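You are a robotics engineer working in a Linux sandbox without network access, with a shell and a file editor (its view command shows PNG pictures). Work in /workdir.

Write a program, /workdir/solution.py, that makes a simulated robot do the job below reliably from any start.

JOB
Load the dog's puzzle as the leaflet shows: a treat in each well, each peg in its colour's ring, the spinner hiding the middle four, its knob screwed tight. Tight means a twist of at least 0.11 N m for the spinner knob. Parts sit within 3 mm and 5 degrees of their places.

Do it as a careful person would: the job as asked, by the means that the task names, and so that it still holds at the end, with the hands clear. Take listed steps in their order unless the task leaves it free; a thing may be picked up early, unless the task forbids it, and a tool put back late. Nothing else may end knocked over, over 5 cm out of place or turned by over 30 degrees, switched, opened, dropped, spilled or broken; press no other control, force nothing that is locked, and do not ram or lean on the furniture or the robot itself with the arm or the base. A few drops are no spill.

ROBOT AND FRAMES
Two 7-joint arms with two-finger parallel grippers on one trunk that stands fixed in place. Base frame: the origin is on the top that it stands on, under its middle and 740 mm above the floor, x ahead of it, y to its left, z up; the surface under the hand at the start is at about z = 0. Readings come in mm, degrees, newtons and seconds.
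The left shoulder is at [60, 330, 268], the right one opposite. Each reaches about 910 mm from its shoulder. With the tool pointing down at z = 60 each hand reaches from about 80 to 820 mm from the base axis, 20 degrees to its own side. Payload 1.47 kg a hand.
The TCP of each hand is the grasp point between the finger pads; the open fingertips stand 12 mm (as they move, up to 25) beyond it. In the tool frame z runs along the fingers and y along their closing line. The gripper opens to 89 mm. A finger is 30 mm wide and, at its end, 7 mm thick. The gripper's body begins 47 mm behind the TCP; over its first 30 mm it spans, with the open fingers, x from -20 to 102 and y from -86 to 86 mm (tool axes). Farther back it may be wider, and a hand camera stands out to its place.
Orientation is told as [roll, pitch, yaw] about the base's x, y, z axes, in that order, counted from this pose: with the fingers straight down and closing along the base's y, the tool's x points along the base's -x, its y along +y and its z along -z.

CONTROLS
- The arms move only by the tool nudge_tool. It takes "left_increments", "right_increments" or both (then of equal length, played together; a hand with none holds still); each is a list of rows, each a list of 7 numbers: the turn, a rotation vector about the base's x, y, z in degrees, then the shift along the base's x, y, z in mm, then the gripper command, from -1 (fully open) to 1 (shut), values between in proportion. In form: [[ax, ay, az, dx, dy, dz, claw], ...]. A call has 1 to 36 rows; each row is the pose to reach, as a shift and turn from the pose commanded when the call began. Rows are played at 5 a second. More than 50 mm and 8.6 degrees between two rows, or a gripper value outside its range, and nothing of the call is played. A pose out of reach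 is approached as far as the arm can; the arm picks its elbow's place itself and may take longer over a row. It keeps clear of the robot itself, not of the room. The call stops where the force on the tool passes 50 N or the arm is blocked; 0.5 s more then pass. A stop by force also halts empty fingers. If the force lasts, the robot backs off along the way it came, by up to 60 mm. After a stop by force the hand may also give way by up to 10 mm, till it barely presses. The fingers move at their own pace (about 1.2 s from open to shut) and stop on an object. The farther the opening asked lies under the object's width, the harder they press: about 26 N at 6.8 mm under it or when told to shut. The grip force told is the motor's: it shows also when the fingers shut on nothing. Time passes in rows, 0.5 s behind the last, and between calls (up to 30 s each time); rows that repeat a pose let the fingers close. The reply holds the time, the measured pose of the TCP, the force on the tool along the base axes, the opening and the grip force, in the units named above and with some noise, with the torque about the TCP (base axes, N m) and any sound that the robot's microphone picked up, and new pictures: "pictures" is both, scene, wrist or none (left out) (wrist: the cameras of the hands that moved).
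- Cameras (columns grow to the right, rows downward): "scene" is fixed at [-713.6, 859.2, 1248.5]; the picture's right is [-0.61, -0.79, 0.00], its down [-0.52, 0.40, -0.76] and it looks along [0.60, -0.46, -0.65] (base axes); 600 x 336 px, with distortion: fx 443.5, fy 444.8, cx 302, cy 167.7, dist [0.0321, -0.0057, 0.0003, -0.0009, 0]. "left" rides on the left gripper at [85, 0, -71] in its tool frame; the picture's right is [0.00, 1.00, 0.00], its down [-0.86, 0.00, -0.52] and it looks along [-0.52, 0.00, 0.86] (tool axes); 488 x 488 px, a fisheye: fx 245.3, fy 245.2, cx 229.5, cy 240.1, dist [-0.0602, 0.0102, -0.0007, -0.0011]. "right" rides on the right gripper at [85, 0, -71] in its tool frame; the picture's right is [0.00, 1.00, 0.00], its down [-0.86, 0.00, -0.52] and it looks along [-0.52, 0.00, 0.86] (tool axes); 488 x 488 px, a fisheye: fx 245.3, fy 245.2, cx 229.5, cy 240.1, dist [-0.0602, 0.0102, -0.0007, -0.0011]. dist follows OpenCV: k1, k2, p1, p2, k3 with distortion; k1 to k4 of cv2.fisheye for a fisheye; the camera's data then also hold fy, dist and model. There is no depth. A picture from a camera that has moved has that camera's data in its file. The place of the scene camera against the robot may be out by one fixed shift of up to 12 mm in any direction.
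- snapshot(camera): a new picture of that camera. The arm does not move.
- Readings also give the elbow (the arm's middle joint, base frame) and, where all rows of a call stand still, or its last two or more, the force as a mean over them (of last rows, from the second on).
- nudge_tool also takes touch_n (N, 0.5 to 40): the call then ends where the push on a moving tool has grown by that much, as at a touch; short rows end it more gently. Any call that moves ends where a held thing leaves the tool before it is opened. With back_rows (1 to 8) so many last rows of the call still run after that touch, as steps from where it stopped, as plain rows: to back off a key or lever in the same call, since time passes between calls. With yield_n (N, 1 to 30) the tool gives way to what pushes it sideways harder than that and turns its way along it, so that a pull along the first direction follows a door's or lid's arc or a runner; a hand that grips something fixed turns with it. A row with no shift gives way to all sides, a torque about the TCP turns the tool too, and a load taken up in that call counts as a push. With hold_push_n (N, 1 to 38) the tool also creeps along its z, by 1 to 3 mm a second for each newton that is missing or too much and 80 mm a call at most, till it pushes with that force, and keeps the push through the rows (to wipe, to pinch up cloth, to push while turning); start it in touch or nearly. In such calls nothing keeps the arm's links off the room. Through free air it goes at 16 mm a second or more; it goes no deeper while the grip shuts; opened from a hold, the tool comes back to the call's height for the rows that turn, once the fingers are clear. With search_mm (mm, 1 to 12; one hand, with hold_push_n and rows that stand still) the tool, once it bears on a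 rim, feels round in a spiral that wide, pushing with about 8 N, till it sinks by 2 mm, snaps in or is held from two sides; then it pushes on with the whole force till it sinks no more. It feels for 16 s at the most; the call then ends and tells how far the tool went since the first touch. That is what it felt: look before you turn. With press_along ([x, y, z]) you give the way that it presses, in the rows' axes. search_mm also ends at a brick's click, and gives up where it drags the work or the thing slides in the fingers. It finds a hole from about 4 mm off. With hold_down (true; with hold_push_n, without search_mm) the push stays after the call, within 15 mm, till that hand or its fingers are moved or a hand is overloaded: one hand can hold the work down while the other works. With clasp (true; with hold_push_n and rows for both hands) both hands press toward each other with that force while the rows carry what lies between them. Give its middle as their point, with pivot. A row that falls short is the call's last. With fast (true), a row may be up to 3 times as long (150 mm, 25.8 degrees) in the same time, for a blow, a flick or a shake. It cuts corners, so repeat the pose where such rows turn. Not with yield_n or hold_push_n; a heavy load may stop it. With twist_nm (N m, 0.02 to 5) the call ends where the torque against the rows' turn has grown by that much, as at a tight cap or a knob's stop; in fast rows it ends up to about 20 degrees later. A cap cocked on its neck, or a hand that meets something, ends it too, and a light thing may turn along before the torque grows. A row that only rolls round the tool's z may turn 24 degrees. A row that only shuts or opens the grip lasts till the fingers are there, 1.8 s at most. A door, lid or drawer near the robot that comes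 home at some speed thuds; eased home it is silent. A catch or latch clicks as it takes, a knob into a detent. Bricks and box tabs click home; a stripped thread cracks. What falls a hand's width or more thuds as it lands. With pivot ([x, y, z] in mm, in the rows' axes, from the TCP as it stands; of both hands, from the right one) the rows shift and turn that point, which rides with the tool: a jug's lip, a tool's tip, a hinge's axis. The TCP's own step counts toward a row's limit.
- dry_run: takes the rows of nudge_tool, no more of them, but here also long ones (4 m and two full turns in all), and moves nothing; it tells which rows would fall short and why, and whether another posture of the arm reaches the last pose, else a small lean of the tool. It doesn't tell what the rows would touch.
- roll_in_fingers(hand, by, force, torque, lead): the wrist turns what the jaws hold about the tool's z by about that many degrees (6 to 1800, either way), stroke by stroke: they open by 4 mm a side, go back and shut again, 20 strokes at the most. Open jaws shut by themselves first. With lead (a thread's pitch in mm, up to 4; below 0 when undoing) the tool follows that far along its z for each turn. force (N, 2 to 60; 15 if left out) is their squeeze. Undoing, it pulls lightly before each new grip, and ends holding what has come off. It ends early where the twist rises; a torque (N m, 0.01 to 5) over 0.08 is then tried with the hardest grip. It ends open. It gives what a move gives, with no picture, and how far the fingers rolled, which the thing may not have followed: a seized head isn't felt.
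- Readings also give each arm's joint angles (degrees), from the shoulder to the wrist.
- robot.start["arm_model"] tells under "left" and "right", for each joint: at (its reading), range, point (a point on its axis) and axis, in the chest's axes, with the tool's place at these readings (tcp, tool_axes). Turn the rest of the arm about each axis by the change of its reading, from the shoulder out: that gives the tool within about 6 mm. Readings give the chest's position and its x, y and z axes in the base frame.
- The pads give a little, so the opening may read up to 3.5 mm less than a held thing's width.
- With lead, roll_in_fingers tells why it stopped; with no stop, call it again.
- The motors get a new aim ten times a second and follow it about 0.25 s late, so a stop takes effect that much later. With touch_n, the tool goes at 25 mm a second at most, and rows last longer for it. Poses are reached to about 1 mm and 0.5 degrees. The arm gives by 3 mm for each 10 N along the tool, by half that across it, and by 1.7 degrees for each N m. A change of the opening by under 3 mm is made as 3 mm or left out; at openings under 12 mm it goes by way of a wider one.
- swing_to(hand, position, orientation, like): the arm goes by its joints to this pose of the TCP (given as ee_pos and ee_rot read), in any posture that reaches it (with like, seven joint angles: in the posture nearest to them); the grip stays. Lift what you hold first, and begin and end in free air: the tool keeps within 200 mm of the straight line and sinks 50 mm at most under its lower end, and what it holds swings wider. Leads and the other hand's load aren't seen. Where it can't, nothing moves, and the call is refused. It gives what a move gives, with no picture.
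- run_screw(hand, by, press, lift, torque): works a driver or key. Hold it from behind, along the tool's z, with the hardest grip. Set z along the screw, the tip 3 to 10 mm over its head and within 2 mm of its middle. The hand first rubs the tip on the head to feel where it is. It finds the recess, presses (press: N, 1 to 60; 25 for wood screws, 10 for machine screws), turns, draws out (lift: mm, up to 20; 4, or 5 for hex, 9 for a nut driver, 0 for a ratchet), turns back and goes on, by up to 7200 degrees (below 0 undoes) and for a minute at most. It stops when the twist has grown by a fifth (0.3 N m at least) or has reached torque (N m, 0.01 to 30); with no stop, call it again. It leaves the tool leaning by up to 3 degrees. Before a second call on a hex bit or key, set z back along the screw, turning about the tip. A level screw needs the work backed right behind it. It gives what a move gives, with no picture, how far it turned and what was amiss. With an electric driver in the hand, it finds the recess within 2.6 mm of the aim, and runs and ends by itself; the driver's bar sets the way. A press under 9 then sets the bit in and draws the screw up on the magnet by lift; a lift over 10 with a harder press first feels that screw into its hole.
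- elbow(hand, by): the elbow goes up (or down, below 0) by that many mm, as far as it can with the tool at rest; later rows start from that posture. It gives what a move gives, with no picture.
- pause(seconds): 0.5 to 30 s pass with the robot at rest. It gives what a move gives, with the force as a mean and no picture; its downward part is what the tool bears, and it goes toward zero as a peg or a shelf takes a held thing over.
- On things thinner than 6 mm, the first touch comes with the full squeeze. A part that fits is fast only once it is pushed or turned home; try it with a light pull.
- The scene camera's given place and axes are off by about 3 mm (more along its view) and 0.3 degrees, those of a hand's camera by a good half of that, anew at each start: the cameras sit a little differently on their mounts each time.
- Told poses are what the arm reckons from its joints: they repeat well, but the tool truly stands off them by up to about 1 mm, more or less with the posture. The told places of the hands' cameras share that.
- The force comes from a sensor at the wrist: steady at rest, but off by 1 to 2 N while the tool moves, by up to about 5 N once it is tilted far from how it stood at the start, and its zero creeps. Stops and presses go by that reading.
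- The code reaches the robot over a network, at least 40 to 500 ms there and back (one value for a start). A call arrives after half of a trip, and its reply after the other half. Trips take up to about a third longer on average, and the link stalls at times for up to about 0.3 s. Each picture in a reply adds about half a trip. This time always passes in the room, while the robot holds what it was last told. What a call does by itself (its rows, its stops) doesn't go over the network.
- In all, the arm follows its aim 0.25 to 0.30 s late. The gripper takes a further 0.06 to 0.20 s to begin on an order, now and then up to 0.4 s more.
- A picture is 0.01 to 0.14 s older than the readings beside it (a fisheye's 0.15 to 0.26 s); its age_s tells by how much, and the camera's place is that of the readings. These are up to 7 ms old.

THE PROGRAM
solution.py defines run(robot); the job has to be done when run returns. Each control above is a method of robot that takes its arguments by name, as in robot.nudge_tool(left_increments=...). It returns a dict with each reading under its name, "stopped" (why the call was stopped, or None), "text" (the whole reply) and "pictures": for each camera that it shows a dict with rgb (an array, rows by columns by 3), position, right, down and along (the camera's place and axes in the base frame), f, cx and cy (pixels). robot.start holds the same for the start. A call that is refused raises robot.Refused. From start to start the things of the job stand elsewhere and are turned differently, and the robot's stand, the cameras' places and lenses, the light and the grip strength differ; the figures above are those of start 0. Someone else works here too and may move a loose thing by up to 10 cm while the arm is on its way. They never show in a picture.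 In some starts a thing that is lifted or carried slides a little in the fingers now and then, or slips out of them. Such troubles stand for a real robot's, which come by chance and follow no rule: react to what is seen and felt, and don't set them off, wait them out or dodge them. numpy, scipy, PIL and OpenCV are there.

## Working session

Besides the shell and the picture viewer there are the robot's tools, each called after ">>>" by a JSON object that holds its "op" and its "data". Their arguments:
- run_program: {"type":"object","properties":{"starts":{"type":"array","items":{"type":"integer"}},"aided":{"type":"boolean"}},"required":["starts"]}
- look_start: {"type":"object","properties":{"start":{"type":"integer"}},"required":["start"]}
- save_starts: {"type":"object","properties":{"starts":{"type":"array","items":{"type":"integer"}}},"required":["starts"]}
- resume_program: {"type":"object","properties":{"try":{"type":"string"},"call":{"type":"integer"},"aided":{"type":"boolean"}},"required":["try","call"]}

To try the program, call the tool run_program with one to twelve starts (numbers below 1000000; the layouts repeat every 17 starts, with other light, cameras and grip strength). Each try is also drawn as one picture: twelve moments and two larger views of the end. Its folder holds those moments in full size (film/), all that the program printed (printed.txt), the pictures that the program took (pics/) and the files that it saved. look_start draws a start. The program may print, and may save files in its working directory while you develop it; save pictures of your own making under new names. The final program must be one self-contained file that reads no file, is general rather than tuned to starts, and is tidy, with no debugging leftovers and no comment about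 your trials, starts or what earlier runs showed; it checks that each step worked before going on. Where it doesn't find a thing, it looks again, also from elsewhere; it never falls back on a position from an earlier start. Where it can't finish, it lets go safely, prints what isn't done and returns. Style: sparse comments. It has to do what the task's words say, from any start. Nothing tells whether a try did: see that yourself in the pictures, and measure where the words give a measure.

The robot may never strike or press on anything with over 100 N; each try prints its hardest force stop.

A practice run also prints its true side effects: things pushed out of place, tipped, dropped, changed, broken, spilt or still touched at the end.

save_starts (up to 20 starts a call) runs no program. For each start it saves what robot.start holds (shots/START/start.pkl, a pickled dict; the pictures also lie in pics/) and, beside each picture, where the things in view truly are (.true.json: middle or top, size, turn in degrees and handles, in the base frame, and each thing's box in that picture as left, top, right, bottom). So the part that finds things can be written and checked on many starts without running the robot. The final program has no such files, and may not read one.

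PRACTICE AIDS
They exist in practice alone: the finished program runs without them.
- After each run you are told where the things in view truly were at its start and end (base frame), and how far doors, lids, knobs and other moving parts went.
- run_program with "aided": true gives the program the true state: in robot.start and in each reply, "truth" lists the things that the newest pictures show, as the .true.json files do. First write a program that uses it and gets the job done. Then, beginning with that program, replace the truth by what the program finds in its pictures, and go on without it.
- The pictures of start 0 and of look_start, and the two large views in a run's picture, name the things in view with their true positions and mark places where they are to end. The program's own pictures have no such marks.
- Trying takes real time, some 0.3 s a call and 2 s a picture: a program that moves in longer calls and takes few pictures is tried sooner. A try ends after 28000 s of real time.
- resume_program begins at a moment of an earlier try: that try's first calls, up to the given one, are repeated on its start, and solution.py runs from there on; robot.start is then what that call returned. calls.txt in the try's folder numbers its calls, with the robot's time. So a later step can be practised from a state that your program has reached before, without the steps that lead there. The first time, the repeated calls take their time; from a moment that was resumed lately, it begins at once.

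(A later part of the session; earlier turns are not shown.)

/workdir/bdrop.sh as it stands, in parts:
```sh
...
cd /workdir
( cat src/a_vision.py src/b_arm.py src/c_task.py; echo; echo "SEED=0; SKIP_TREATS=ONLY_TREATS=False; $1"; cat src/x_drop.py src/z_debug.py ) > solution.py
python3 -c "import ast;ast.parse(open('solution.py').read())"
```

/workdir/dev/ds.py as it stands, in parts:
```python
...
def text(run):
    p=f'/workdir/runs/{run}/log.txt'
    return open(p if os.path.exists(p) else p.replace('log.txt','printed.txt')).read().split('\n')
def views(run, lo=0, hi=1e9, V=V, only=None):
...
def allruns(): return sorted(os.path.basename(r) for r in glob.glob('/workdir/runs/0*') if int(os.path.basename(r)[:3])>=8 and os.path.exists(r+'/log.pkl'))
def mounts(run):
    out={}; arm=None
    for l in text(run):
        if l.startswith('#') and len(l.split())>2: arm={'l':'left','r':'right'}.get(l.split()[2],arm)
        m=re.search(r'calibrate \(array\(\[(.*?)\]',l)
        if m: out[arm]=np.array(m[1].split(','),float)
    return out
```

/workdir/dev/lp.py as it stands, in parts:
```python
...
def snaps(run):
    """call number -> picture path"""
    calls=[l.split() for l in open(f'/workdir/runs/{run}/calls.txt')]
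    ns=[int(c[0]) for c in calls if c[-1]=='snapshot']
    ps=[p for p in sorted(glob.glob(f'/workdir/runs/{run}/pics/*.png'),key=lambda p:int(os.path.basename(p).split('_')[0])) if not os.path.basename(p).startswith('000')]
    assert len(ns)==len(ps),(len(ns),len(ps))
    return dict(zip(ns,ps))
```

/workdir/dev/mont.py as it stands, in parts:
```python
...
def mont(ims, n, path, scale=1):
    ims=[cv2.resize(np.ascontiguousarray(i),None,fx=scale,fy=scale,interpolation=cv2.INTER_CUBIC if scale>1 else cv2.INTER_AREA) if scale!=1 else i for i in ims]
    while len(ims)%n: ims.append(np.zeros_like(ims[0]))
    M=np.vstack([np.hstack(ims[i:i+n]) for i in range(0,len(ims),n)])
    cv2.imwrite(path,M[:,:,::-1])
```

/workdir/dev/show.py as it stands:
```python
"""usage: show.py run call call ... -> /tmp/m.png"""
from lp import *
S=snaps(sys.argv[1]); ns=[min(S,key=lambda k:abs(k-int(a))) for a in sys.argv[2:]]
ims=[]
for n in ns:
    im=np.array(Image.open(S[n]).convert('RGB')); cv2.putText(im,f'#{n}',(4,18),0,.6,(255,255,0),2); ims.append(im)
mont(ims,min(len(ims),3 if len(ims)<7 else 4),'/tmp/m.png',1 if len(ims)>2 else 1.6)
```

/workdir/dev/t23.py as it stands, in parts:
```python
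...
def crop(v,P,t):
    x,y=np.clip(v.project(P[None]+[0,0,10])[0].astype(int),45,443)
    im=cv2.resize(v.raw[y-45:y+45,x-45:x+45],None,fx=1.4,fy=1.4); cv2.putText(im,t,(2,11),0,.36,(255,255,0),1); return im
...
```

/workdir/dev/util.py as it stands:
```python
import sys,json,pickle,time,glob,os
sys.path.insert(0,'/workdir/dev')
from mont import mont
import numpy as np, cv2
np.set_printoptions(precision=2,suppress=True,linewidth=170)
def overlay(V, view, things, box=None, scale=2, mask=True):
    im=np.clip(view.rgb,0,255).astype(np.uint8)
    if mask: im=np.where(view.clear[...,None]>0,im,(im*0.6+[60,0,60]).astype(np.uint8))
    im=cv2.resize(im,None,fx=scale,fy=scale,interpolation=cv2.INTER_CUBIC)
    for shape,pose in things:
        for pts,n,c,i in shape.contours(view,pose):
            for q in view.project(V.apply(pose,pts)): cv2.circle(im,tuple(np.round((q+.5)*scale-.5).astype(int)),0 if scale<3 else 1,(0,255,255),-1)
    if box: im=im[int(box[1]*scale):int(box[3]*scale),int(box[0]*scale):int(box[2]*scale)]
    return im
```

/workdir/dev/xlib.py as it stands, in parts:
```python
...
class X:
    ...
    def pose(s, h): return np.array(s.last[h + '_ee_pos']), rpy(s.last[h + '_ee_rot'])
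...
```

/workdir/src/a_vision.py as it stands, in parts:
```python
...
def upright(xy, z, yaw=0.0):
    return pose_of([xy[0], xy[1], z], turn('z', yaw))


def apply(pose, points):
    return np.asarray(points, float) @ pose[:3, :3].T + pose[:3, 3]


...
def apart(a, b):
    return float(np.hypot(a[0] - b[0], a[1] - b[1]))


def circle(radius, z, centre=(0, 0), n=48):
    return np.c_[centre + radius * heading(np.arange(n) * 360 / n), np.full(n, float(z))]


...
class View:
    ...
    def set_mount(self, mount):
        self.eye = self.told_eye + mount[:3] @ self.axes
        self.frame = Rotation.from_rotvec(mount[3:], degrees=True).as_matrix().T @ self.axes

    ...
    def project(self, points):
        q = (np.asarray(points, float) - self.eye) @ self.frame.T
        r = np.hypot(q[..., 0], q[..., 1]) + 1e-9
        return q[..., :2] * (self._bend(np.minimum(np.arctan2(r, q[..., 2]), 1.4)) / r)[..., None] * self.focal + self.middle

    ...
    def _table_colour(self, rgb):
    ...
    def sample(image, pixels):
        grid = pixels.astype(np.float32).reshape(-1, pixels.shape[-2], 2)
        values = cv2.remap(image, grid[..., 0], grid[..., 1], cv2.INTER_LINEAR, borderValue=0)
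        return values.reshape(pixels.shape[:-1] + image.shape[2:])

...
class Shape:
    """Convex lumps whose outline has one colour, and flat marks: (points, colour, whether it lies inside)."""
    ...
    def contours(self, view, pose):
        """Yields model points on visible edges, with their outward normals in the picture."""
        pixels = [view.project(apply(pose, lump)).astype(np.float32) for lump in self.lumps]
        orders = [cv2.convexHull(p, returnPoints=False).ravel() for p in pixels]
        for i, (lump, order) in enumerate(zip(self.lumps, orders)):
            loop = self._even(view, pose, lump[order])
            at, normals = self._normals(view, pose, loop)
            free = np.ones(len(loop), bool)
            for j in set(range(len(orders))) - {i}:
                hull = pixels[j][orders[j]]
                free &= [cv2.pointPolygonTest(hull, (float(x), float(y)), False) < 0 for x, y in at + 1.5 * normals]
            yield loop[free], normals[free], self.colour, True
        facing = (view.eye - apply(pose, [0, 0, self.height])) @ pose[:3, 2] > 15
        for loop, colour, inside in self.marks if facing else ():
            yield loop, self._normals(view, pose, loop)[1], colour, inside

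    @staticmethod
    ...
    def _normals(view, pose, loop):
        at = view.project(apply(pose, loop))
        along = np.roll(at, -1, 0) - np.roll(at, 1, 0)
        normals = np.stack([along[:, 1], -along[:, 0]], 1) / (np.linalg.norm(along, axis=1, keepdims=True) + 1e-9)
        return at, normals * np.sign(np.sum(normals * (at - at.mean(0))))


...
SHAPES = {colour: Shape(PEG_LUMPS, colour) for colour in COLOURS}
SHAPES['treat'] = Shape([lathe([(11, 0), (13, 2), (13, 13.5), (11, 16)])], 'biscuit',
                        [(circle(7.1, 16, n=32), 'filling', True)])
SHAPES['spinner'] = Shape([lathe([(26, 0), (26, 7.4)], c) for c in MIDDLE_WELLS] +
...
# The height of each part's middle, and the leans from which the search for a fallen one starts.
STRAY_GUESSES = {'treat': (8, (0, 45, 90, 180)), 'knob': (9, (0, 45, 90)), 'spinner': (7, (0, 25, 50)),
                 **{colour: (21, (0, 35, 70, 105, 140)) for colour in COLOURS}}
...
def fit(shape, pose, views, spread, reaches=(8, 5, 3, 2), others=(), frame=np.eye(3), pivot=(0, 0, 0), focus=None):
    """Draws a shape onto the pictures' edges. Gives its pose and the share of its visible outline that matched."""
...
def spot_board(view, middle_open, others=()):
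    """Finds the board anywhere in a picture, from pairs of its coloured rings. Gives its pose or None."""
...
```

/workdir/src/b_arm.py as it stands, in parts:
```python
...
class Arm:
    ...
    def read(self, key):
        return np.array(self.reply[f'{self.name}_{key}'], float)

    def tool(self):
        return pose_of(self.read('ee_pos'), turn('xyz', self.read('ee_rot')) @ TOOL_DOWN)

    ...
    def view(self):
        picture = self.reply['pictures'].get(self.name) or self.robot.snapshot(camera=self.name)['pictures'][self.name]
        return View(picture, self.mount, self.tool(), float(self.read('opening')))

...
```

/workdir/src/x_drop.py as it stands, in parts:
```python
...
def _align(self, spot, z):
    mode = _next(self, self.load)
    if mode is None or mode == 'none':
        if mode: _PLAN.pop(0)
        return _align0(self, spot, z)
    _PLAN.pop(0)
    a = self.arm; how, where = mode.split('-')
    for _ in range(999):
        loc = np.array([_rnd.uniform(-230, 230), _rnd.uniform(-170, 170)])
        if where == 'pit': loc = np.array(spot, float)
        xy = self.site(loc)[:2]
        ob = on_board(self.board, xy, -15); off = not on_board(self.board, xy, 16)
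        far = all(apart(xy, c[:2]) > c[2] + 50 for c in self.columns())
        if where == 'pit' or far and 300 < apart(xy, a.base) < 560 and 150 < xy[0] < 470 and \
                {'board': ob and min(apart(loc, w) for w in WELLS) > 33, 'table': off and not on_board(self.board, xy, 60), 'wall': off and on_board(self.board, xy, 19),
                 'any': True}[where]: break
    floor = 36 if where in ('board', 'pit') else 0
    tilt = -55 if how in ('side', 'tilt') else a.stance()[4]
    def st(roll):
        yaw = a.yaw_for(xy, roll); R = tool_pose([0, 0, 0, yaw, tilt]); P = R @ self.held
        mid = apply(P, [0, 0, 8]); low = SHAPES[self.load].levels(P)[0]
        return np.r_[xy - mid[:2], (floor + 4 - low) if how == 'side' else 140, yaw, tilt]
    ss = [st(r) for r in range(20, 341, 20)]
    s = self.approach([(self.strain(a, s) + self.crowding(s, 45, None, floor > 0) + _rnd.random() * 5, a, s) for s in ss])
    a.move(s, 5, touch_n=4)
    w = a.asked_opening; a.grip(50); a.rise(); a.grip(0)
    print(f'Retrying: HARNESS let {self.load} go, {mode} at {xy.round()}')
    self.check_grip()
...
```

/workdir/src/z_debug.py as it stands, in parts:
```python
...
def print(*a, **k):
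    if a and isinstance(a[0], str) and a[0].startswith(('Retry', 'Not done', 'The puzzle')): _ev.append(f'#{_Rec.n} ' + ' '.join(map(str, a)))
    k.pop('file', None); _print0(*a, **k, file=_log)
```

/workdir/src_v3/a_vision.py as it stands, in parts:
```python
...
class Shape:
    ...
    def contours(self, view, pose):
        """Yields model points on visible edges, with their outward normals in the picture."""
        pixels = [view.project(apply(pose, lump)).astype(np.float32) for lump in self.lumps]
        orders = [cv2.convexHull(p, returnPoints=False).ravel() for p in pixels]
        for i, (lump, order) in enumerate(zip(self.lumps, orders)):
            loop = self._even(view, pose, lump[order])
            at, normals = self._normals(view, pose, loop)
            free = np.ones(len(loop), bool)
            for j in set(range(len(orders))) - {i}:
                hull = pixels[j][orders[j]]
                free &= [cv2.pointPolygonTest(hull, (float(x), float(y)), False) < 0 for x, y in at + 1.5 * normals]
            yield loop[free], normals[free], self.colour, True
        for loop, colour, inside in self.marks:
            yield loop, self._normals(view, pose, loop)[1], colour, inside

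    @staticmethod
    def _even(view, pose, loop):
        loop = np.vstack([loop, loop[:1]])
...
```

```bash
cd /workdir; for r in 013_start2 013_start3; do echo == $r; grep -E "Retry|stray treat" runs/$r/log.txt | cut -c1-170 | sed 's/Retrying: //; s/(array(//; s/  */ /g' | head -62; done
```

```text
== 013_start2
HARNESS let treat go, side-table at [447. -18.]
it is not in the fingers
EXAMINED treat stray None truth [([444.0, -35.0, 8.0], 0)]
HARNESS let treat go, side-pit at [194. -72.]
it is not in the fingers
EXAMINED treat stray None truth [([195.0, -77.0, 16.0], 0), ([258.0, -56.0, 16.0], 0)]
HARNESS let treat go, side-board at [355. -45.]
it is not in the fingers
EXAMINED treat stray None truth [([195.0, -77.0, 16.0], 0), ([358.0, -43.0, 48.0], 90), ([211.0, -137.0, 16.0], 0), ([258.0, -56.0, 16.0], 0)]
not where it was
EXAMINED treat stray None truth [([195.0, -77.0, 16.0], 0), ([358.0, -43.0, 48.0], 90), ([211.0, -137.0, 16.0], 0), ([258.0, -56.0, 16.0], 0)]
not where it was
 stray treat from [322.67 -21.83 46. ] mid [324.64 -21.75 39.92] lean 160 low 28.6 m0.43
 stray treat from [363.33 -39.83 46. ] mid [357.66 -41.48 48.51] lean 89 low 35.5 m0.81
 stray treat from [350.67 14.83 46. ] mid [355.97 20.4 32.13] lean 90 low 19.1 m0.43
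 stray treat from [362.67 -17.83 46. ] mid [364.46 -13.77 42.94] lean 87 low 29.6 m0.36
 stray treat from [332.67 -34.5 46. ] mid [331.48 -32.52 50.3 ] lean 111 low 36.2 m0.42
 stray treat from [ 345. -116.23 46. ] mid [ 348.33 -112.53 40.43] lean 126 low 26.7 m0.49
 stray treat from [322. -6.43 46. ] mid [322.91 -5.85 39.87] lean 77 low 25.8 m0.34
 stray treat from [340. -7.84 46. ] mid [340.47 -8.75 46.89] lean 118 low 32.8 m0.41
EXAMINED treat stray [357.7, -41.5, 48.5]), 89) truth [([273.0, -120.0, 16.0], 0), ([195.0, -77.0, 16.0], 0), ([358.0, -43.0, 48.0], 90), ([211.0, -137.
EXAMINED treat stray None truth [([273.0, -120.0, 16.0], 0), ([440.0, -20.0, 8.0], 0), ([258.0, -56.0, 16.0], 0)]
HARNESS let treat go, side-wall at [307. 40.]
it is not in the fingers
 stray treat from [317.5 -15.58 46. ] mid [318.69 -16.6 43.09] lean 109 low 29.0 m0.38
 stray treat from [308.67 44.2 10. ] mid [308.42 44.3 12.76] lean 88 low -0.5 m0.87
 stray treat from [238. -97.13 46. ] mid [238. -97.13 46. ] lean 0 low 38.0 m0.00
 stray treat from [348. 24.2 46. ] mid [350.47 21.98 42.32] lean 101 low 28.5 m0.35
 stray treat from [338.67 -6.46 46. ] mid [333.18 -6.07 41.8 ] lean 120 low 27.8 m0.40
 stray treat from [ 71. -111.23 10. ] mid [ 61.24 -119.85 12.92] lean 42 low -0.4 m0.56
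 stray treat from [127. -69.23 46. ] mid [124.25 -71.18 43.25] lean 77 low 29.2 m0.64
EXAMINED treat stray [308.4, 44.3, 12.8]), 88) truth [([273.0, -120.0, 16.0], 0), ([195.0, -77.0, 16.0], 0), ([308.0, 43.0, 12.0], 90), ([211.0, -137.0
EXAMINED treat stray None truth [([273.0, -120.0, 16.0], 0), ([195.0, -77.0, 16.0], 0), ([302.0, 82.0, 8.0], 180), ([258.0, -56.0, 16.0], 0), ([240.0, 225.0, 5.
HARNESS let treat go, tilt-any at [317. -36.]
it is not in the fingers
 stray treat from [340.67 -1.3 46. ] mid [338.62 -3.39 43.63] lean 91 low 30.6 m0.39
 stray treat from [317.33 -25.3 46. ] mid [318.07 -21.57 44.73] lean 105 low 30.8 m0.33
 stray treat from [ 341. -101.21 46. ] mid [ 347.91 -109.18 44.11] lean 107 low 30.1 m0.49
 stray treat from [ 347. -122.75 46. ] mid [ 350.05 -131.07 34.7 ] lean 71 low 20.5 m0.45
 stray treat from [ 151. -165.93 46. ] mid [ 149.19 -162.52 46.58] lean 27 low 34.4 m0.60
EXAMINED treat stray None truth [([273.0, -120.0, 16.0], 0), ([195.0, -77.0, 16.0], 0), ([337.0, -24.0, 36.0], 90), ([331.0, -17.0, 16.0], 180), ([211.0, -137.0
HARNESS let treat go, side-pit at [ 138. -175.]
it is not in the fingers
 stray treat from [ 84. -67.43 46. ] mid [ 85.13 -71.73 47.93] lean 113 low 33.8 m0.26
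 stray treat from [112.5 -59.87 46. ] mid [112.72 -60.12 43.42] lean 83 low 29.8 m0.41
 stray treat from [104. -89.53 46. ] mid [104. -87.69 48.63] lean 106 low 34.6 m0.51
 stray treat from [ 120. -207.53 46. ] mid [ 114.85 -212.82 32.07] lean 92 low 18.9 m0.44
 stray treat from [ 337. -118.86 46. ] mid [ 343.61 -115.94 43.07] lean 169 low 33.1 m0.69
EXAMINED treat stray None truth [([139.0, -179.0, 21.0], 39), ([113.0, -76.0, 16.0], 0), ([273.0, -120.0, 16.0], 0), ([195.0, -77.0, 16.0], 0), ([211.0, -137.0,
not where it was
 stray treat from [314.67 -28.6 46. ] mid [317.9 -26.09 42.1 ] lean 93 low 28.9 m0.36
 stray treat from [349.33 16.07 46. ] mid [351.95 20.6 29. ] lean 118 low 14.9 m0.38
 stray treat from [ 152. -165.02 46. ] mid [ 150.36 -165.75 43.12] lean 55 low 29.0 m0.68
 stray treat from [ 224. -132.02 46. ] mid [ 221. -134.32 41.07] lean 126 low 27.3 m0.59
 stray treat from [322. -5.26 46. ] mid [320.02 -6.32 45.34] lean 85 low 31.9 m0.36
 stray treat from [ 392. -132.02 46. ] mid [ 397.19 -140.35 28.8 ] lean 96 low 15.3 m0.42
 stray treat from [ 342. -114.51 46. ] mid [ 344.47 -112.04 40.63] lean 86 low 27.3 m0.33
EXAMINED treat stray None truth [([113.0, -76.0, 16.0], 0), ([273.0, -120.0, 16.0], 0), ([195.0, -77.0, 16.0], 0), ([337.0, -24.0, 36.0], 90), ([331.0, -17.0, 1
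not where it was
 stray treat from [350.67 16.2 46. ] mid [355.55 20. 31.78] lean 92 low 18.6 m0.38
 stray treat from [447. 198.69 10. ] mid [445.53 196.9 9.22] lean 119 low -4.8 m0.59
 stray treat from [323. -5.44 46. ] mid [322.38 -5.68 42.87] lean 82 low 29.1 m0.39
== 013_start3
not where it was
EXAMINED treat stray None truth [([317.0, 273.0, 5.0], 0)]
HARNESS let treat go, side-table at [389. 132.]
it is not in the fingers
 stray treat from [360.5 15.5 46. ] mid [362.01 17.23 43. ] lean 167 low 32.8 m0.35
 stray treat from [388. 129.63 10. ] mid [387.41 130.11 12.46] lean 87 low -0.8 m0.95
 stray treat from [381.33 47.63 46. ] mid [381.19 45.3 34.78] lean 79 low 20.9 m0.48
 stray treat from [476.67 215.63 10. ] mid [471.01 214.05 13.86] lean 79 low -0.1 m0.46
 stray treat from [503. 225.89 10. ] mid [495.66 222.06 19.61] lean 56 low 5.5 m0.40
 stray treat from [315. -84.7 46. ] mid [313.84 -87.24 38.95] lean 145 low 26.1 m0.71
 stray treat from [301. -25.7 46. ] mid [298.18 -22.51 46.03] lean 84 low 32.5 m0.60
EXAMINED treat stray [387.4, 130.1, 12.5]), 87) truth [([388.0, 130.0, 12.0], 90), ([318.0, 273.0, 5.0], 0)]
EXAMINED treat stray None truth [([401.0, 120.0, 8.0], 180), ([318.0, 273.0, 5.0], 0)]
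HARNESS let treat go, side-pit at [229. -54.]
it is not in the fingers
EXAMINED treat stray None truth [([231.0, -56.0, 21.0], 41), ([294.0, -36.0, 16.0], 180)]
HARNESS let treat go, side-board at [327. -55.]
it is not in the fingers
EXAMINED treat stray None truth [([231.0, -56.0, 21.0], 41), ([316.0, -65.0, 44.0], 0), ([294.0, -36.0, 16.0], 180), ([248.0, -118.0, 16.0], 0)]
HARNESS let treat go, side-wall at [219. 25.]
it is not in the fingers
 stray treat from [146.5 -43.94 46. ] mid [144.56 -44.25 53.1 ] lean 35 low 40.2 m0.45
 stray treat from [ 181. -142.07 46. ] mid [ 181.92 -145.87 40.51] lean 64 low 26.2 m0.65
 stray treat from [210. 21.6 10. ] mid [210.44 19.86 12.74] lean 41 low -0.5 m0.85
 stray treat from [350. 8.93 46. ] mid [349.07 6.17 45.95] lean 98 low 32.3 m0.47
 stray treat from [131.33 -55.07 46. ] mid [129.3 -52.93 50.17] lean 140 low 37.0 m0.36
 stray treat from [155. -69.33 46. ] mid [152.12 -78.64 31.64] lean 39 low 18.5 m0.42
 stray treat from [369. 14.93 46. ] mid [375.29 12.12 35.62] lean 59 low 21.4 m0.43
 stray treat from [160. -50.81 46. ] mid [155.39 -54.67 38.77] lean 137 low 25.4 m0.50
EXAMINED treat stray [210.4, 19.9, 12.7]), 41) truth [([211.0, 19.0, 13.0], 42), ([231.0, -57.0, 21.0], 41), ([310.0, -99.0, 16.0], 0), ([294.0, -37.0,
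EXAMINED treat stray None truth [([181.0, 60.0, 8.0], 0), ([231.0, -57.0, 21.0], 40), ([310.0, -99.0, 16.0], 0), ([294.0, -37.0, 16.0], 180), ([248.0, -118.0, 1
HARNESS let treat go, tilt-any at [264. 68.]
it is not in the fingers
 stray treat from [155.5 -44.59 46. ] mid [149.66 -47.21 41.16] lean 126 low 27.4 m0.54
 stray treat from [292.67 100.96 10. ] mid [292.09 101.3 11.98] lean 93 low -1.2 m0.99
 stray treat from [364.67 16.3 46. ] mid [361.59 13.83 37.39] lean 159 low 26.0 m0.54
 stray treat from [ 245.33 -103.7 46. ] mid [ 249.01 -109.04 40.16] lean 159 low 28.8 m0.64
 stray treat from [372. 44.3 46. ] mid [381.82 44.6 34.1 ] lean 115 low 20.0 m0.52
 stray treat from [ 185. -139.93 46. ] mid [ 181.11 -140.2 45.28] lean 59 low 31.1 m0.80
 stray treat from [295. -21.95 46. ] mid [291.15 -25.45 40.24] lean 116 low 26.2 m0.55
 stray treat from [127. -36.95 46. ] mid [125.63 -37. 47.38] lean 103 low 33.5 m0.35
EXAMINED treat stray [292.1, 101.3, 12. ]), 93) truth [([292.0, 101.0, 12.0], 90), ([364.0, 4.0, 16.0], 0), ([231.0, -57.0, 21.0], 40), ([310.0, -99.0, 
 stray treat from [308. -85.47 46. ] mid [310.7 -88.96 41.97] lean 174 low 32.9 m0.64
 stray treat from [377.33 46.53 46. ] mid [380.96 44.95 44.19] lean 91 low 31.1 m0.42
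 stray treat from [346. 17.18 46. ] mid [349.16 11.03 40.96] lean 92 low 27.8 m0.44
 stray treat from [479. 223.45 10. ] mid [481.84 218.2 17.19] lean 62 low 2.9 m0.62
 stray treat from [157. -46.41 46. ] mid [160.14 -49.95 41.88] lean 51 low 28.0 m0.67
 stray treat from [269. -76.44 46. ] mid [269. -76.44 46. ] lean 0 low 38.0 m0.00
EXAMINED treat stray None truth [([300.0, 100.0, 8.0], 0), ([364.0, 4.0, 16.0], 0), ([231.0, -57.0, 21.0], 40), ([310.0, -99.0, 16.0], 0), ([294.0, -37.0, 16.0]
HARNESS let treat go, side-pit at [ 175. -158.]
it is not in the fingers
 stray treat from [159.5 -64.03 46. ] mid [154.63 -60.1 40.14] lean 144 low 27.2 m0.54
 stray treat from [136.5 -68.39 46. ] mid [140.28 -67.38 52.79] lean 150 low 40.4 m0.48
 stray treat from [ 172.67 -149.7 46. ] mid [ 174.42 -145.68 44.68] lean 113 low 30.6 m0.35
 stray treat from [ 158. -191.04 46. ] mid [ 156.15 -198.37 34.14] lean 112 low 20.0 m0.35
 stray treat from [116.67 -45.7 46. ] mid [109.46 -37.7 35.33] lean 129 low 21.7 m0.51
 stray treat from [ 178. -166.77 46. ] mid [ 179.06 -166.41 47.16] lean 112 low 33.1 m0.52
 stray treat from [524. 192.95 10. ] mid [527.58 196.65 8.6 ] lean 18 low -2.4 m0.86
 stray treat from [ 432. -259.73 10. ] mid [ 436.83 -269.34 5.7 ] lean 92 low -7.4 m0.58
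EXAMINED treat stray [527.6, 196.6, 8.6]), 18) truth [([180.0, -154.0, 21.0], 90), ([148.0, -58.0, 16.0], 0), ([231.0, -57.0, 21.0], 40), ([310.0, -99.
not where it was
 stray treat from [491. 222.79 10. ] mid [489.32 224.64 21.23] lean 14 low 10.8 m0.49
```

```bash
cd /workdir; for r in 013_start2 013_start3; do echo == $r; awk '/^#/{n=$1} /EXAMINED|HARNESS/{print n, substr($0,11,60)}' runs/$r/log.txt | head -28 | tr '\n' ';' | sed 's/EXAMINED treat stray/E/g; s/HARNESS let treat go,/H/g; s/  */ /g; s/truth[^;]*;/;/g'; echo; done; cat dev/lp.py | head -40
```

```text
== 013_start2
#30 H side-table at [447. -18.];#36 E None ;#76 H side-pit at [194. -72.];#82 E None ;#121 H side-board at [355. -45.];#127 E None ;#137 E None ;#169 E (array([357.7, -41.5, 48.5]), 89) trut;#191 E None ;#213 H side-wall at [307. 40.];#220 E (array([308.4, 44.3, 12.8]), 88) trut;#242 E None ;#284 H tilt-any at [317. -36.];#290 E None ;#330 H side-pit at [ 138. -175.];#336 E None ;#346 E None ;#356 E None ;#366 E None ;#377 E None ;#387 E None ;#397 E None ;#407 E (array([499.9, 219.1, 13.4]), 30) trut;
== 013_start3
#23 E None ;#44 H side-table at [389. 132.];#51 E (array([387.4, 130.1, 12.5]), 87) trut;#74 E None ;#124 H side-pit at [229. -54.];#130 E None ;#172 H side-board at [327. -55.];#178 E None ;#219 H side-wall at [219. 25.];#225 E (array([210.4, 19.9, 12.7]), 41) trut;#257 E None ;#297 H tilt-any at [264. 68.];#303 E (array([292.1, 101.3, 12. ]), 93) trut;#328 E None ;#372 H side-pit at [ 175. -158.];#378 E (array([527.6, 196.6, 8.6]), 18) trut;#392 E None ;#419 E None ;#436 E None ;#452 E None ;#470 E None ;#484 E (array([407.1, 46.2, 4.5]), 40) trut;#498 E None ;#518 E None ;#532 E None ;#546 E None ;
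from util import *
sys.path.insert(0,'/workdir/src'); import a_vision as V
from PIL import Image
CAM=np.array([[0,1,0],[-0.8555,0,-0.5178],[-0.5178,0,0.8555]])
def view_of(path, mount=np.zeros(6), opening=40., V=V):
    J=json.load(open(path.replace('.png','.json')))
    J['rgb']=np.array(Image.open(path).convert('RGB'))
    A=np.array([J['right'],J['down'],J['along']]); u,_,vt=np.linalg.svd(A.T@CAM); R=u@vt
    tool=V.pose_of(np.array(J['position'])-R@[85,0,-71],R)
    return V.View(J,np.array(mount,float),tool,opening)
def snaps(run):
    """call number -> picture path"""
    calls=[l.split() for l in open(f'/workdir/runs/{run}/calls.txt')]
    ns=[int(c[0]) for c in calls if c[-1]=='snapshot']
    ps=[p for p in sorted(glob.glob(f'/workdir/runs/{run}/pics/*.png'),key=lambda p:int(os.path.basename(p).split('_')[0])) if not os.path.basename(p).startswith('000')]
    assert len(ns)==len(ps),(len(ns),len(ps))
    return dict(zip(ns,ps))
```

```bash
cd /workdir/dev; cat > crop.py <<'E'
"""usage: crop.py 'run call x y z' ... : the three views before each call, cropped round a point -> /tmp/m.png"""
from ds import *
def last3(run,call,k=3):
    S=snaps(run); ns=[n for n in S if n<=call][-k:]
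    vs=list(views(run,only=ns)); M=mounts(run)
    for v in vs: v.set_mount(M.get(v.cam,np.zeros(6)))
    return vs
if __name__=='__main__':
    ims=[]
    for a in sys.argv[1:]:
        run,call,*P=a.split(); P=np.array(P,float)
        for v in last3(run,int(call)):
            c=v.project(P); ims.append(cv2.resize(cv2.getRectSubPix(np.clip(v.rgb*1.1,0,255).astype(np.uint8),(90,90),tuple(map(float,c))),None,fx=2.6,fy=2.6,interpolation=cv2.INTER_CUBIC))
    mont(ims,6,'/tmp/m.png',1)
E
python3 crop.py '013_start3 130 231 -56 21' '013_start3 378 180 -154 21' '013_start2 336 139 -179 21' '013_start2 290 337 -24 36' '013_start2 127 358 -43 48' '013_start3 178 316 -65 44' '013_start3 225 211 19 13' '013_start3 178 294 -36 16'
```

```text
(no output)
```

View /tmp/m.png

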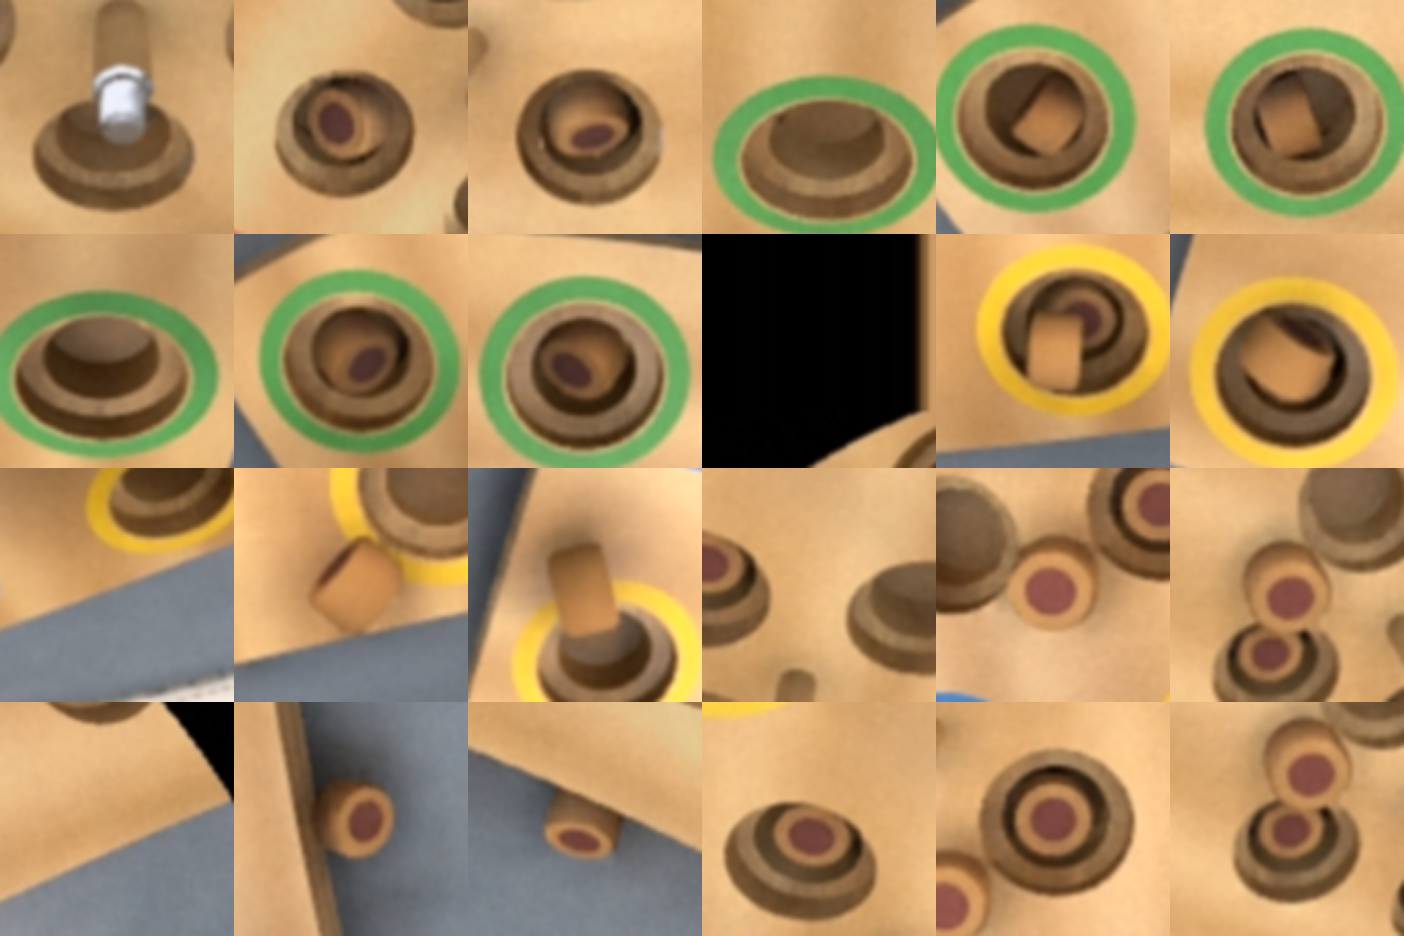

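```bash
cd /workdir; grep -A12 -m2 "HARNESS let treat go, side-pit" runs/013_start3/log.txt | cut -c1-250 | grep -v "stray treat"; grep -c "travel<examine" runs/013_start3/log.txt;  grep "travel<examine" runs/013_start3/log.txt | head -12 | cut -c1-230
```

```text
Retrying: HARNESS let treat go, side-pit at [229. -54.]
Retrying: it is not in the fingers
#125 t214.8 l grip<recover<_work  p[213.7, -38.7, 144.4] r[0.4, 55.0, 134.0] F[0.5, 0.0, 0.0] T-0.06 w12.0/0.0 J3=-1.5 
#126 t220.1 l travel<examine<_examine<recover  p[213.7, -39.2, 145.4] r[0.1, 0.3, -137.5] F[0.3, 0.1, -0.2] T-0.01 w88.8/0.1 J3=-17.5 
   fit refine board [269.25 -76.69   0.23] yaw 15.6 lean 0.2 d[-0.02 -0.23  0.23] m0.98
#128 t225.5 l travel<examine<_examine<recover  p[213.8, -38.8, 144.6] r[0.1, -0.1, 102.5] F[0.4, 0.0, 0.1] T-0.01 w88.8/0.1 J3=-26.4 
   fit refine board [268.95 -76.87  -0.09] yaw 15.7 lean 0.0 d[-0.19 -0.16 -0.09] m1.00
#130 t230.9 l travel<examine<_examine<recover  p[214.0, -39.0, 145.0] r[0.1, -0.1, -17.3] F[0.3, 0.0, 0.0] T-0.01 w88.8/0.0 J3=-40.8 
   fit refine board [268.89 -77.16  -0.12] yaw 15.6 lean 0.1 d[-0.04 -0.29 -0.12] m0.98
Retrying: EXAMINED treat stray None truth [([231.0, -56.0, 21.0], 41), ([294.0, -36.0, 16.0], 180)]
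#133 t234.3 l travel<approach<hover_over<pick<fetch  p[321.7, 209.5, 144.9] r[-0.1, 0.0, 35.1] F[0.2, -0.1, -0.1] T-0.01 w50.0/0.1 J3=-43.1 
#135 t235.8 l move<pick<fetch<bring<put_treat  p[320.0, 208.8, 90.5] r[0.1, 0.0, 35.0] F[0.3, 0.0, 0.2] T-0.01 w50.0/0.0 J3=-49.3 
#136 t237.9 l move<pick<fetch<bring<put_treat {'touch_n': 6} p[319.7, 207.5, 56.5] r[0.1, 0.1, 35.4] F[0.3, 0.1, 0.1] T-0.01 w50.0/0.1 J3=-54.2 
--
Retrying: HARNESS let treat go, side-pit at [ 175. -158.]
Retrying: it is not in the fingers
#373 t658.2 l grip<recover<_work  p[190.3, -142.1, 145.7] r[0.3, 54.9, 43.4] F[0.1, -0.3, 0.2] T-0.1 w12.0/0.0 J3=41.3 
#374 t662.3 l travel<examine<_examine<recover  p[190.2, -142.4, 144.7] r[0.1, 0.1, -14.4] F[-0.3, -0.1, 0.2] T-0.01 w88.8/0.1 J3=42.8 
   fit refine board [269.29 -77.6    0.22] yaw 15.7 lean 0.0 d[-0.26 -0.63  0.22] m0.99
#376 t668.0 l travel<examine<_examine<recover  p[190.3, -141.7, 145.4] r[-0.2, 0.1, 105.5] F[-0.1, -0.2, 0.1] T-0.02 w88.8/0.2 J3=30.2 
   fit refine board [269.86 -77.21  -0.2 ] yaw 15.7 lean 0.0 d[ 0.58  0.41 -0.2 ] m0.97
#378 t673.4 l travel<examine<_examine<recover  p[189.7, -142.3, 144.7] r[0.0, -0.1, -134.7] F[-0.2, -0.3, 0.0] T-0.01 w88.8/0.0 J3=19.8 
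   fit refine board [269.54 -77.06   0.14] yaw 15.6 lean 0.1 d[-0.32  0.14  0.14] m1.00
60
#19 t34.7 l travel<examine<_examine<recover  p[330.8, 184.6, 144.8] r[0.1, 0.1, 31.7] F[0.1, 0.1, -0.1] T0.0 w88.8/0.0 J3=-20.7 
#21 t40.3 l travel<examine<_examine<recover  p[330.1, 184.6, 145.0] r[0.2, 0.0, 151.9] F[0.1, 0.2, 0.0] T-0.01 w88.8/0.1 J3=2.3 
#23 t45.5 l travel<examine<_examine<recover  p[330.1, 185.0, 144.8] r[-0.1, -0.1, -88.2] F[0.1, 0.1, -0.1] T-0.01 w88.8/0.1 J3=23.4 
#47 t85.5 l travel<examine<_examine<recover  p[368.7, 127.6, 144.5] r[0.2, 0.2, -83.0] F[0.2, 0.1, 0.1] T0.0 w88.8/0.0 J3=-2.5 
#49 t91.1 l travel<examine<_examine<recover  p[368.6, 128.0, 144.6] r[0.0, 0.2, 157.0] F[0.3, 0.2, -0.1] T0.0 w88.8/0.1 J3=-12.7 
#51 t96.7 l travel<examine<_examine<recover  p[368.9, 127.7, 144.8] r[-0.1, 0.1, 36.8] F[0.1, 0.1, 0.1] T-0.01 w88.8/0.1 J3=-29.8 
#70 t138.4 l travel<examine<_examine<set_down<fetch  p[400.8, 119.5, 145.2] r[-0.1, 0.1, 38.2] F[0.4, 0.1, 0.0] T0.0 w88.8/0.0 J3=-78.2 
#72 t143.8 l travel<examine<_examine<set_down<fetch  p[399.5, 120.1, 145.5] r[-0.1, 0.1, 158.2] F[0.4, 0.0, 0.2] T-0.01 w88.8/0.1 J3=-65.0 
#74 t149.1 l travel<examine<_examine<set_down<fetch  p[400.4, 119.9, 145.0] r[0.0, 0.0, -82.0] F[0.4, 0.0, 0.0] T-0.01 w88.8/0.1 J3=-45.9 
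#126 t220.1 l travel<examine<_examine<recover  p[213.7, -39.2, 145.4] r[0.1, 0.3, -137.5] F[0.3, 0.1, -0.2] T-0.01 w88.8/0.1 J3=-17.5 
#128 t225.5 l travel<examine<_examine<recover  p[213.8, -38.8, 144.6] r[0.1, -0.1, 102.5] F[0.4, 0.0, 0.1] T-0.01 w88.8/0.1 J3=-26.4 
#130 t230.9 l travel<examine<_examine<recover  p[214.0, -39.0, 145.0] r[0.1, -0.1, -17.3] F[0.3, 0.0, 0.0] T-0.01 w88.8/0.0 J3=-40.8 
```

```bash
cd /workdir; python3 - <<'E'
p='src/a_vision.py'; s=open(p).read()
def rep(a,b,cnt=1):
    global s
    assert s.count(a)==cnt,(a,s.count(a))
    s=s.replace(a,b)
rep("""        facing = (view.eye - apply(pose, [0, 0, self.height])) @ pose[:3, 2] > 15
        for loop, colour, inside in self.marks if facing else ():
            yield loop, self._normals(view, pose, loop)[1], colour, inside
""","""        for loop, colour, inside in self.marks:
            sight = (view.eye - apply(pose, loop[0])) @ pose[:3, 2] * np.sign(loop[0, 2] - self.height / 2)
            if sight > 0.15 * np.linalg.norm(view.eye - pose[:3, 3]) or not self.lumps:
                yield loop, self._normals(view, pose, loop)[1], colour, inside
""")
rep("[(circle(7.1, 16, n=32), 'filling', True)])","[(circle(7.1, z, n=32), 'filling', True) for z in (0, 16)])")
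rep("'treat': (8, (0, 45, 90, 180))","'treat': (8, (0, 45, 90))")
open(p,'w').write(s)
E
cat > dev/t30.py <<'E'
# flat-in-pit match for the view after each release, and for known askew ones
from crop import *
def board_of(vs):
    for v in vs:
        for mo in (True,False):
            b=V.spot_board(v,mo)
            if b is not None: return b
def flat(v,xy):
    sh=V.SHAPES['treat']
    p,m=V.fit(sh,V.upright(xy,7),[v],(3,3,0,0,0,0),(4,2))
    mk=V.Shape(marks=[(V.circle(7.1,16,n=32),'filling',True)])
    p2,m2=V.fit(mk,V.upright(xy,7),[v],(3,3,0,0,0,0),(4,2))
    return m,m2,V.apart(p2[:2,3],xy)
out=[]
for run in allruns():
    if int(run[:3])>10: continue
    ns=[int(l.split()[0][1:])+1 for l in text(run) if 'rise<let_go<put_treat' in l]
    M=mounts(run); row=[]
    for v in views(run,only=ns):
        v.set_mount(M.get(v.cam,np.zeros(6))); b=board_of([v])
        if b is None: continue
        w=min(V.apply(b,np.c_[V.WELLS,np.zeros(8)]),key=lambda w:V.apart(w,v.tool[:2,3]))
        row.append(flat(v,w[:2]))
    out+=row
out=np.array(out); print(len(out)); print(np.percentile(out,[0,1,5,25,50,75,100],axis=0).round(2))
for run,c,xy in (('013_start3',131,(231,-56)),('013_start3',379,(180,-154)),('013_start2',337,(139,-179)),('013_start3',304,(231,-57))):
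    print(run,c,[np.round(flat(v,xy),2) for v in last3(run,c)])
E
cd dev; python3 t30.py
```

```text
208
[[0.34 0.47 0.01]
 [0.43 1.   0.11]
 [0.71 1.   0.17]
 [0.75 1.   0.38]
 [0.78 1.   0.64]
 [0.81 1.   1.13]
 [0.89 1.   4.32]]
013_start3 131 [array([0.2, 0. , 0. ]), array([0.31, 0.  , 0.  ]), array([0.48, 0.88, 3.02])]
013_start3 379 [array([0.33, 0.  , 0.  ]), array([0.17, 0.  , 0.  ]), array([0.33, 0.  , 0.  ])]
013_start2 337 [array([0.28, 0.  , 0.  ]), array([0.23, 0.  , 0.  ]), array([0.44, 0.88, 3.61])]
013_start3 304 [array([0.14, 0.  , 0.  ]), array([0.25, 0.  , 0.  ]), array([0.41, 0.72, 2.99])]
```

```bash
cd /workdir; sed -n 1,30p runs/013_start3/log.txt | cut -c1-200; cd dev; python3 show.py 013_start3 14 17
```

```text
   fit refine board [270.93 -76.72  -0.86] yaw 16.0 lean 0.1 d[-0.02  0.23 -0.86] m1.00
   fit refine board [270.96 -75.42  -1.16] yaw 15.7 lean 0.0 d[ 0.01  1.32 -1.16] m1.00
#1 t2.0 r raise_elbow<park<use<calibrate<hover_over<pick {'by': 300} p[421.3, -190.8, 315.4] r[-0.1, 0.0, 0.1] F[-0.3, 0.1, -0.3] T-0.01 w88.8/0.0 J3=-32.7  right hand out of reach, approached as far 
#2 t4.7 r travel<park<use<calibrate<hover_over  p[320.1, -450.7, 260.5] r[0.3, -0.1, -44.9] F[-0.1, 0.1, 0.1] T0.0 w88.8/0.0 J3=-37.7 
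#3 t7.2 l travel<calibrate<hover_over<pick<fetch  p[293.9, -85.2, 190.2] r[0.1, 0.0, -22.4] F[0.0, 0.1, 0.0] T0.0 w88.8/0.0 J3=18.5 
   fit refine board [270.94 -78.36  -1.2 ] yaw 16.0 lean 0.1 d[-0.05 -2.95 -1.2 ] m0.99
#5 t10.6 l travel<calibrate<hover_over<pick<fetch  p[290.8, -63.5, 144.9] r[0.0, -0.2, 37.4] F[0.2, 0.0, -0.1] T-0.01 w88.8/0.0 J3=16.8 
   fit refine board [270.92 -75.9   -0.92] yaw 15.9 lean 0.0 d[ 0.    2.48 -0.92] m0.98
#7 t14.4 l travel<calibrate<hover_over<pick<fetch  p[263.1, -52.7, 145.1] r[-0.2, -0.1, 107.2] F[0.0, 0.1, 0.0] T-0.01 w88.8/0.0 J3=17.7 
   fit refine board [269.14 -74.64  -1.32] yaw 15.9 lean 0.0 d[-1.78  1.28 -1.32] m0.99
#9 t18.0 l travel<calibrate<hover_over<pick<fetch  p[243.8, -73.9, 145.0] r[-0.2, -0.1, 177.2] F[0.2, -0.1, -0.1] T-0.01 w88.8/0.0 J3=19.8 
   fit refine board [267.74 -75.77  -1.34] yaw 15.9 lean 0.1 d[-1.39 -1.12 -1.34] m1.00
   calibrate (array([ 0.73, -0.87, -2.07,  0.03, -0.09,  0.24]), np.float64(0.9778225806451613))
#12 t24.9 l travel<approach<hover_over<pick<fetch  p[331.4, 184.3, 144.7] r[0.1, -29.8, 12.9] F[0.1, 0.0, -0.1] T0.02 w50.0/0.1 J3=-2.7 
#14 t26.6 l move<pick<fetch<bring<put_treat  p[329.6, 184.8, 89.6] r[0.0, -30.1, 13.1] F[-0.1, 0.3, -0.4] T0.0 w50.0/0.0 J3=3.2 
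#15 t28.6 l move<pick<fetch<bring<put_treat {'touch_n': 6} p[330.1, 184.9, 60.5] r[-0.1, -30.1, 13.2] F[-0.2, 0.0, -0.4] T0.02 w50.0/0.0 J3=7.1 
   fit pick treat [341.39 187.33   4.16] yaw 0.0 lean 0.0 d[-0.11 -0.02  0.16] m0.47
   fit pick treat [341.39 187.33   4.  ] yaw 0.0 lean 0.0 d[0. 0. 0.] m0.00
Retrying: not where it was
#17 t30.6 l grip<recover<_work  p[330.1, 184.9, 60.5] r[-0.1, -30.1, 13.2] F[0.0, 0.0, 0.1] T0.02 w62.0/0.0 J3=7.1 
#18 t32.0 l move<rise<recover  p[329.8, 185.0, 145.0] r[-0.1, -30.1, 13.2] F[0.1, 0.3, -0.1] T0.01 w62.0/0.0 J3=-1.4 
#19 t34.7 l travel<examine<_examine<recover  p[330.8, 184.6, 144.8] r[0.1, 0.1, 31.7] F[0.1, 0.1, -0.1] T0.0 w88.8/0.0 J3=-20.7 
   fit refine board [267.44 -75.81  -0.09] yaw 15.5 lean 0.0 d[-0.22 -0.03 -0.09] m1.00
#21 t40.3 l travel<examine<_examine<recover  p[330.1, 184.6, 145.0] r[0.2, 0.0, 151.9] F[0.1, 0.2, 0.0] T-0.01 w88.8/0.1 J3=2.3 
   fit refine board [267.94 -75.98  -0.31] yaw 15.7 lean 0.1 d[ 0.5  -0.18 -0.31] m1.00
#23 t45.5 l travel<examine<_examine<recover  p[330.1, 185.0, 144.8] r[-0.1, -0.1, -88.2] F[0.1, 0.1, -0.1] T-0.01 w88.8/0.1 J3=23.4 
   fit refine board [266.69 -74.27  -0.45] yaw 15.4 lean 0.0 d[-1.21  1.71 -0.45] m0.99
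Retrying: EXAMINED treat stray None truth [([317.0, 273.0, 5.0], 0)]
#26 t49.1 l travel<approach<hover_over<pick<fetch  p[349.7, 257.5, 145.2] r[0.4, -30.0, -106.6] F[0.1, 0.1, 0.0] T-0.04 w50.0/0.0 J3=-11.0 
#28 t50.7 l move<pick<fetch<bring<put_treat  p[349.6, 258.2, 90.3] r[-0.2, -29.9, -106.4] F[0.2, 0.0, 0.0] T-0.04 w50.0/0.0 J3=-11.4 
```

View /tmp/m.png

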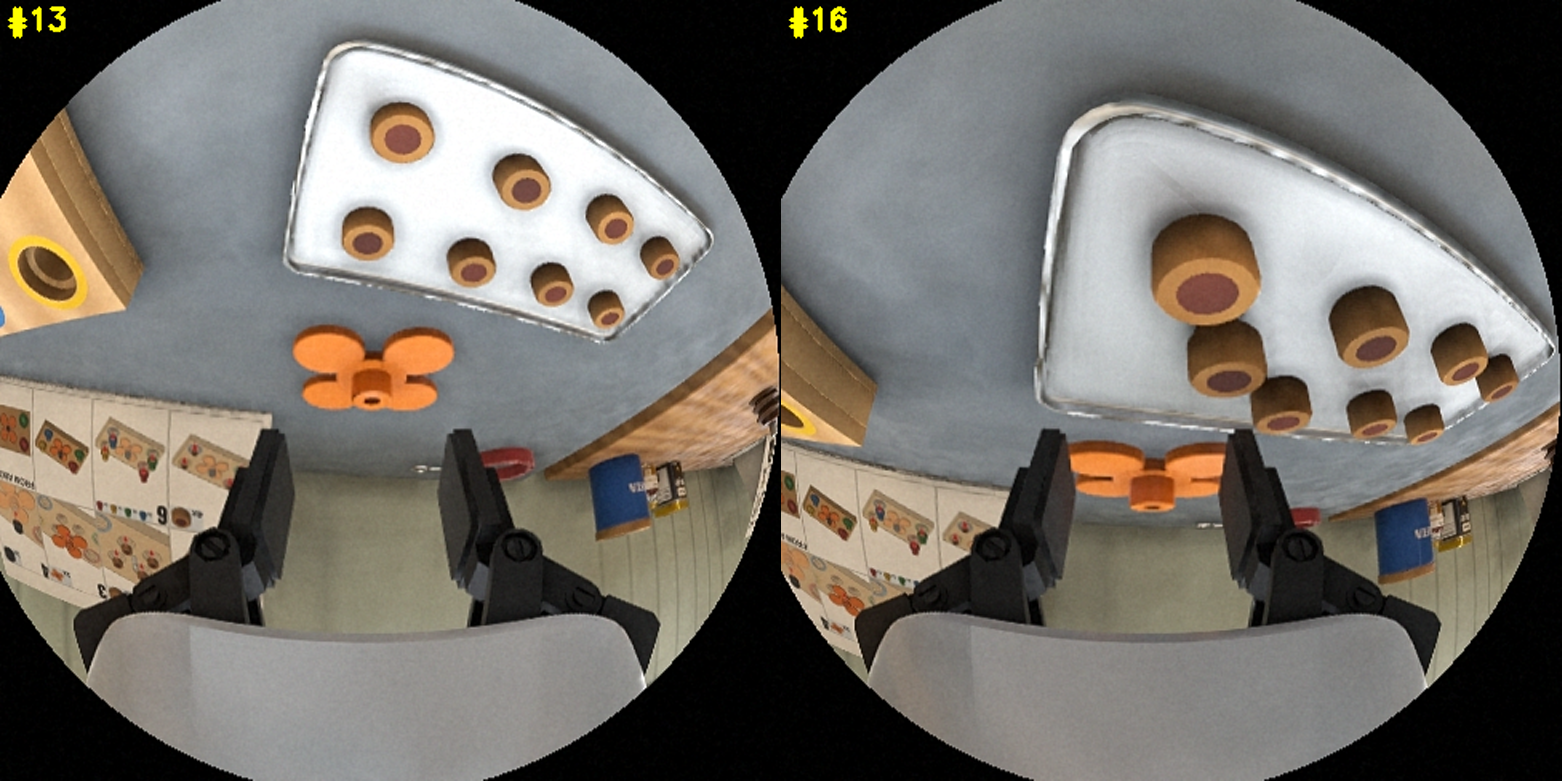

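```bash
cd /workdir/dev; cat > t31.py <<'E'
from crop import *
v=last3('013_start3',16,1)[0]
rgb=cv2.GaussianBlur(v.raw.astype(np.float32),(0,0),0.7)
print(v._table_colour(rgb), v.eye)
c=v.project(np.array([[341.4,187.3,20],[341.4-10,187.3,20],[341.4-13,187.3,10]]))
print(c, v.sample(v.hue,c),v.sample(v.sat,c),v.sample(v.val,c))
print(V.fit(V.SHAPES['treat'],V.upright((341.4,187.3),4),[v],(5,5,0,0,0,0)))
x, y = np.meshgrid(np.arange(90, 540, 8.0), np.arange(-450, 450, 8.0) + v.eye[1] * 0.7)
px=v.project(np.stack([x,y,0*x],-1)); ok=v.sample(v.clear,px)>.99; print(ok.sum()); print(np.percentile(v.sample(rgb,px)[ok][:,1],[10,30,50,70,90]))
E
python3 t31.py
```

```text
[131.   136.08 138.9 ] [220.96 160.01  79.23]
[[228.76 253.52]
 [232.98 245.45]
 [234.13 226.26]] [222.14 218.59 212.09] [0.06 0.06 0.08] [143.31 162.18 172.32]
(array([[  1. ,   0. ,   0. , 341.4],
       [  0. ,   1. ,   0. , 187.3],
       [  0. ,   0. ,   1. ,   4. ],
       [  0. ,   0. ,   0. ,   1. ]]), 0.0)
2294
[ 80.55 125.53 135.25 146.28 190.92]
```

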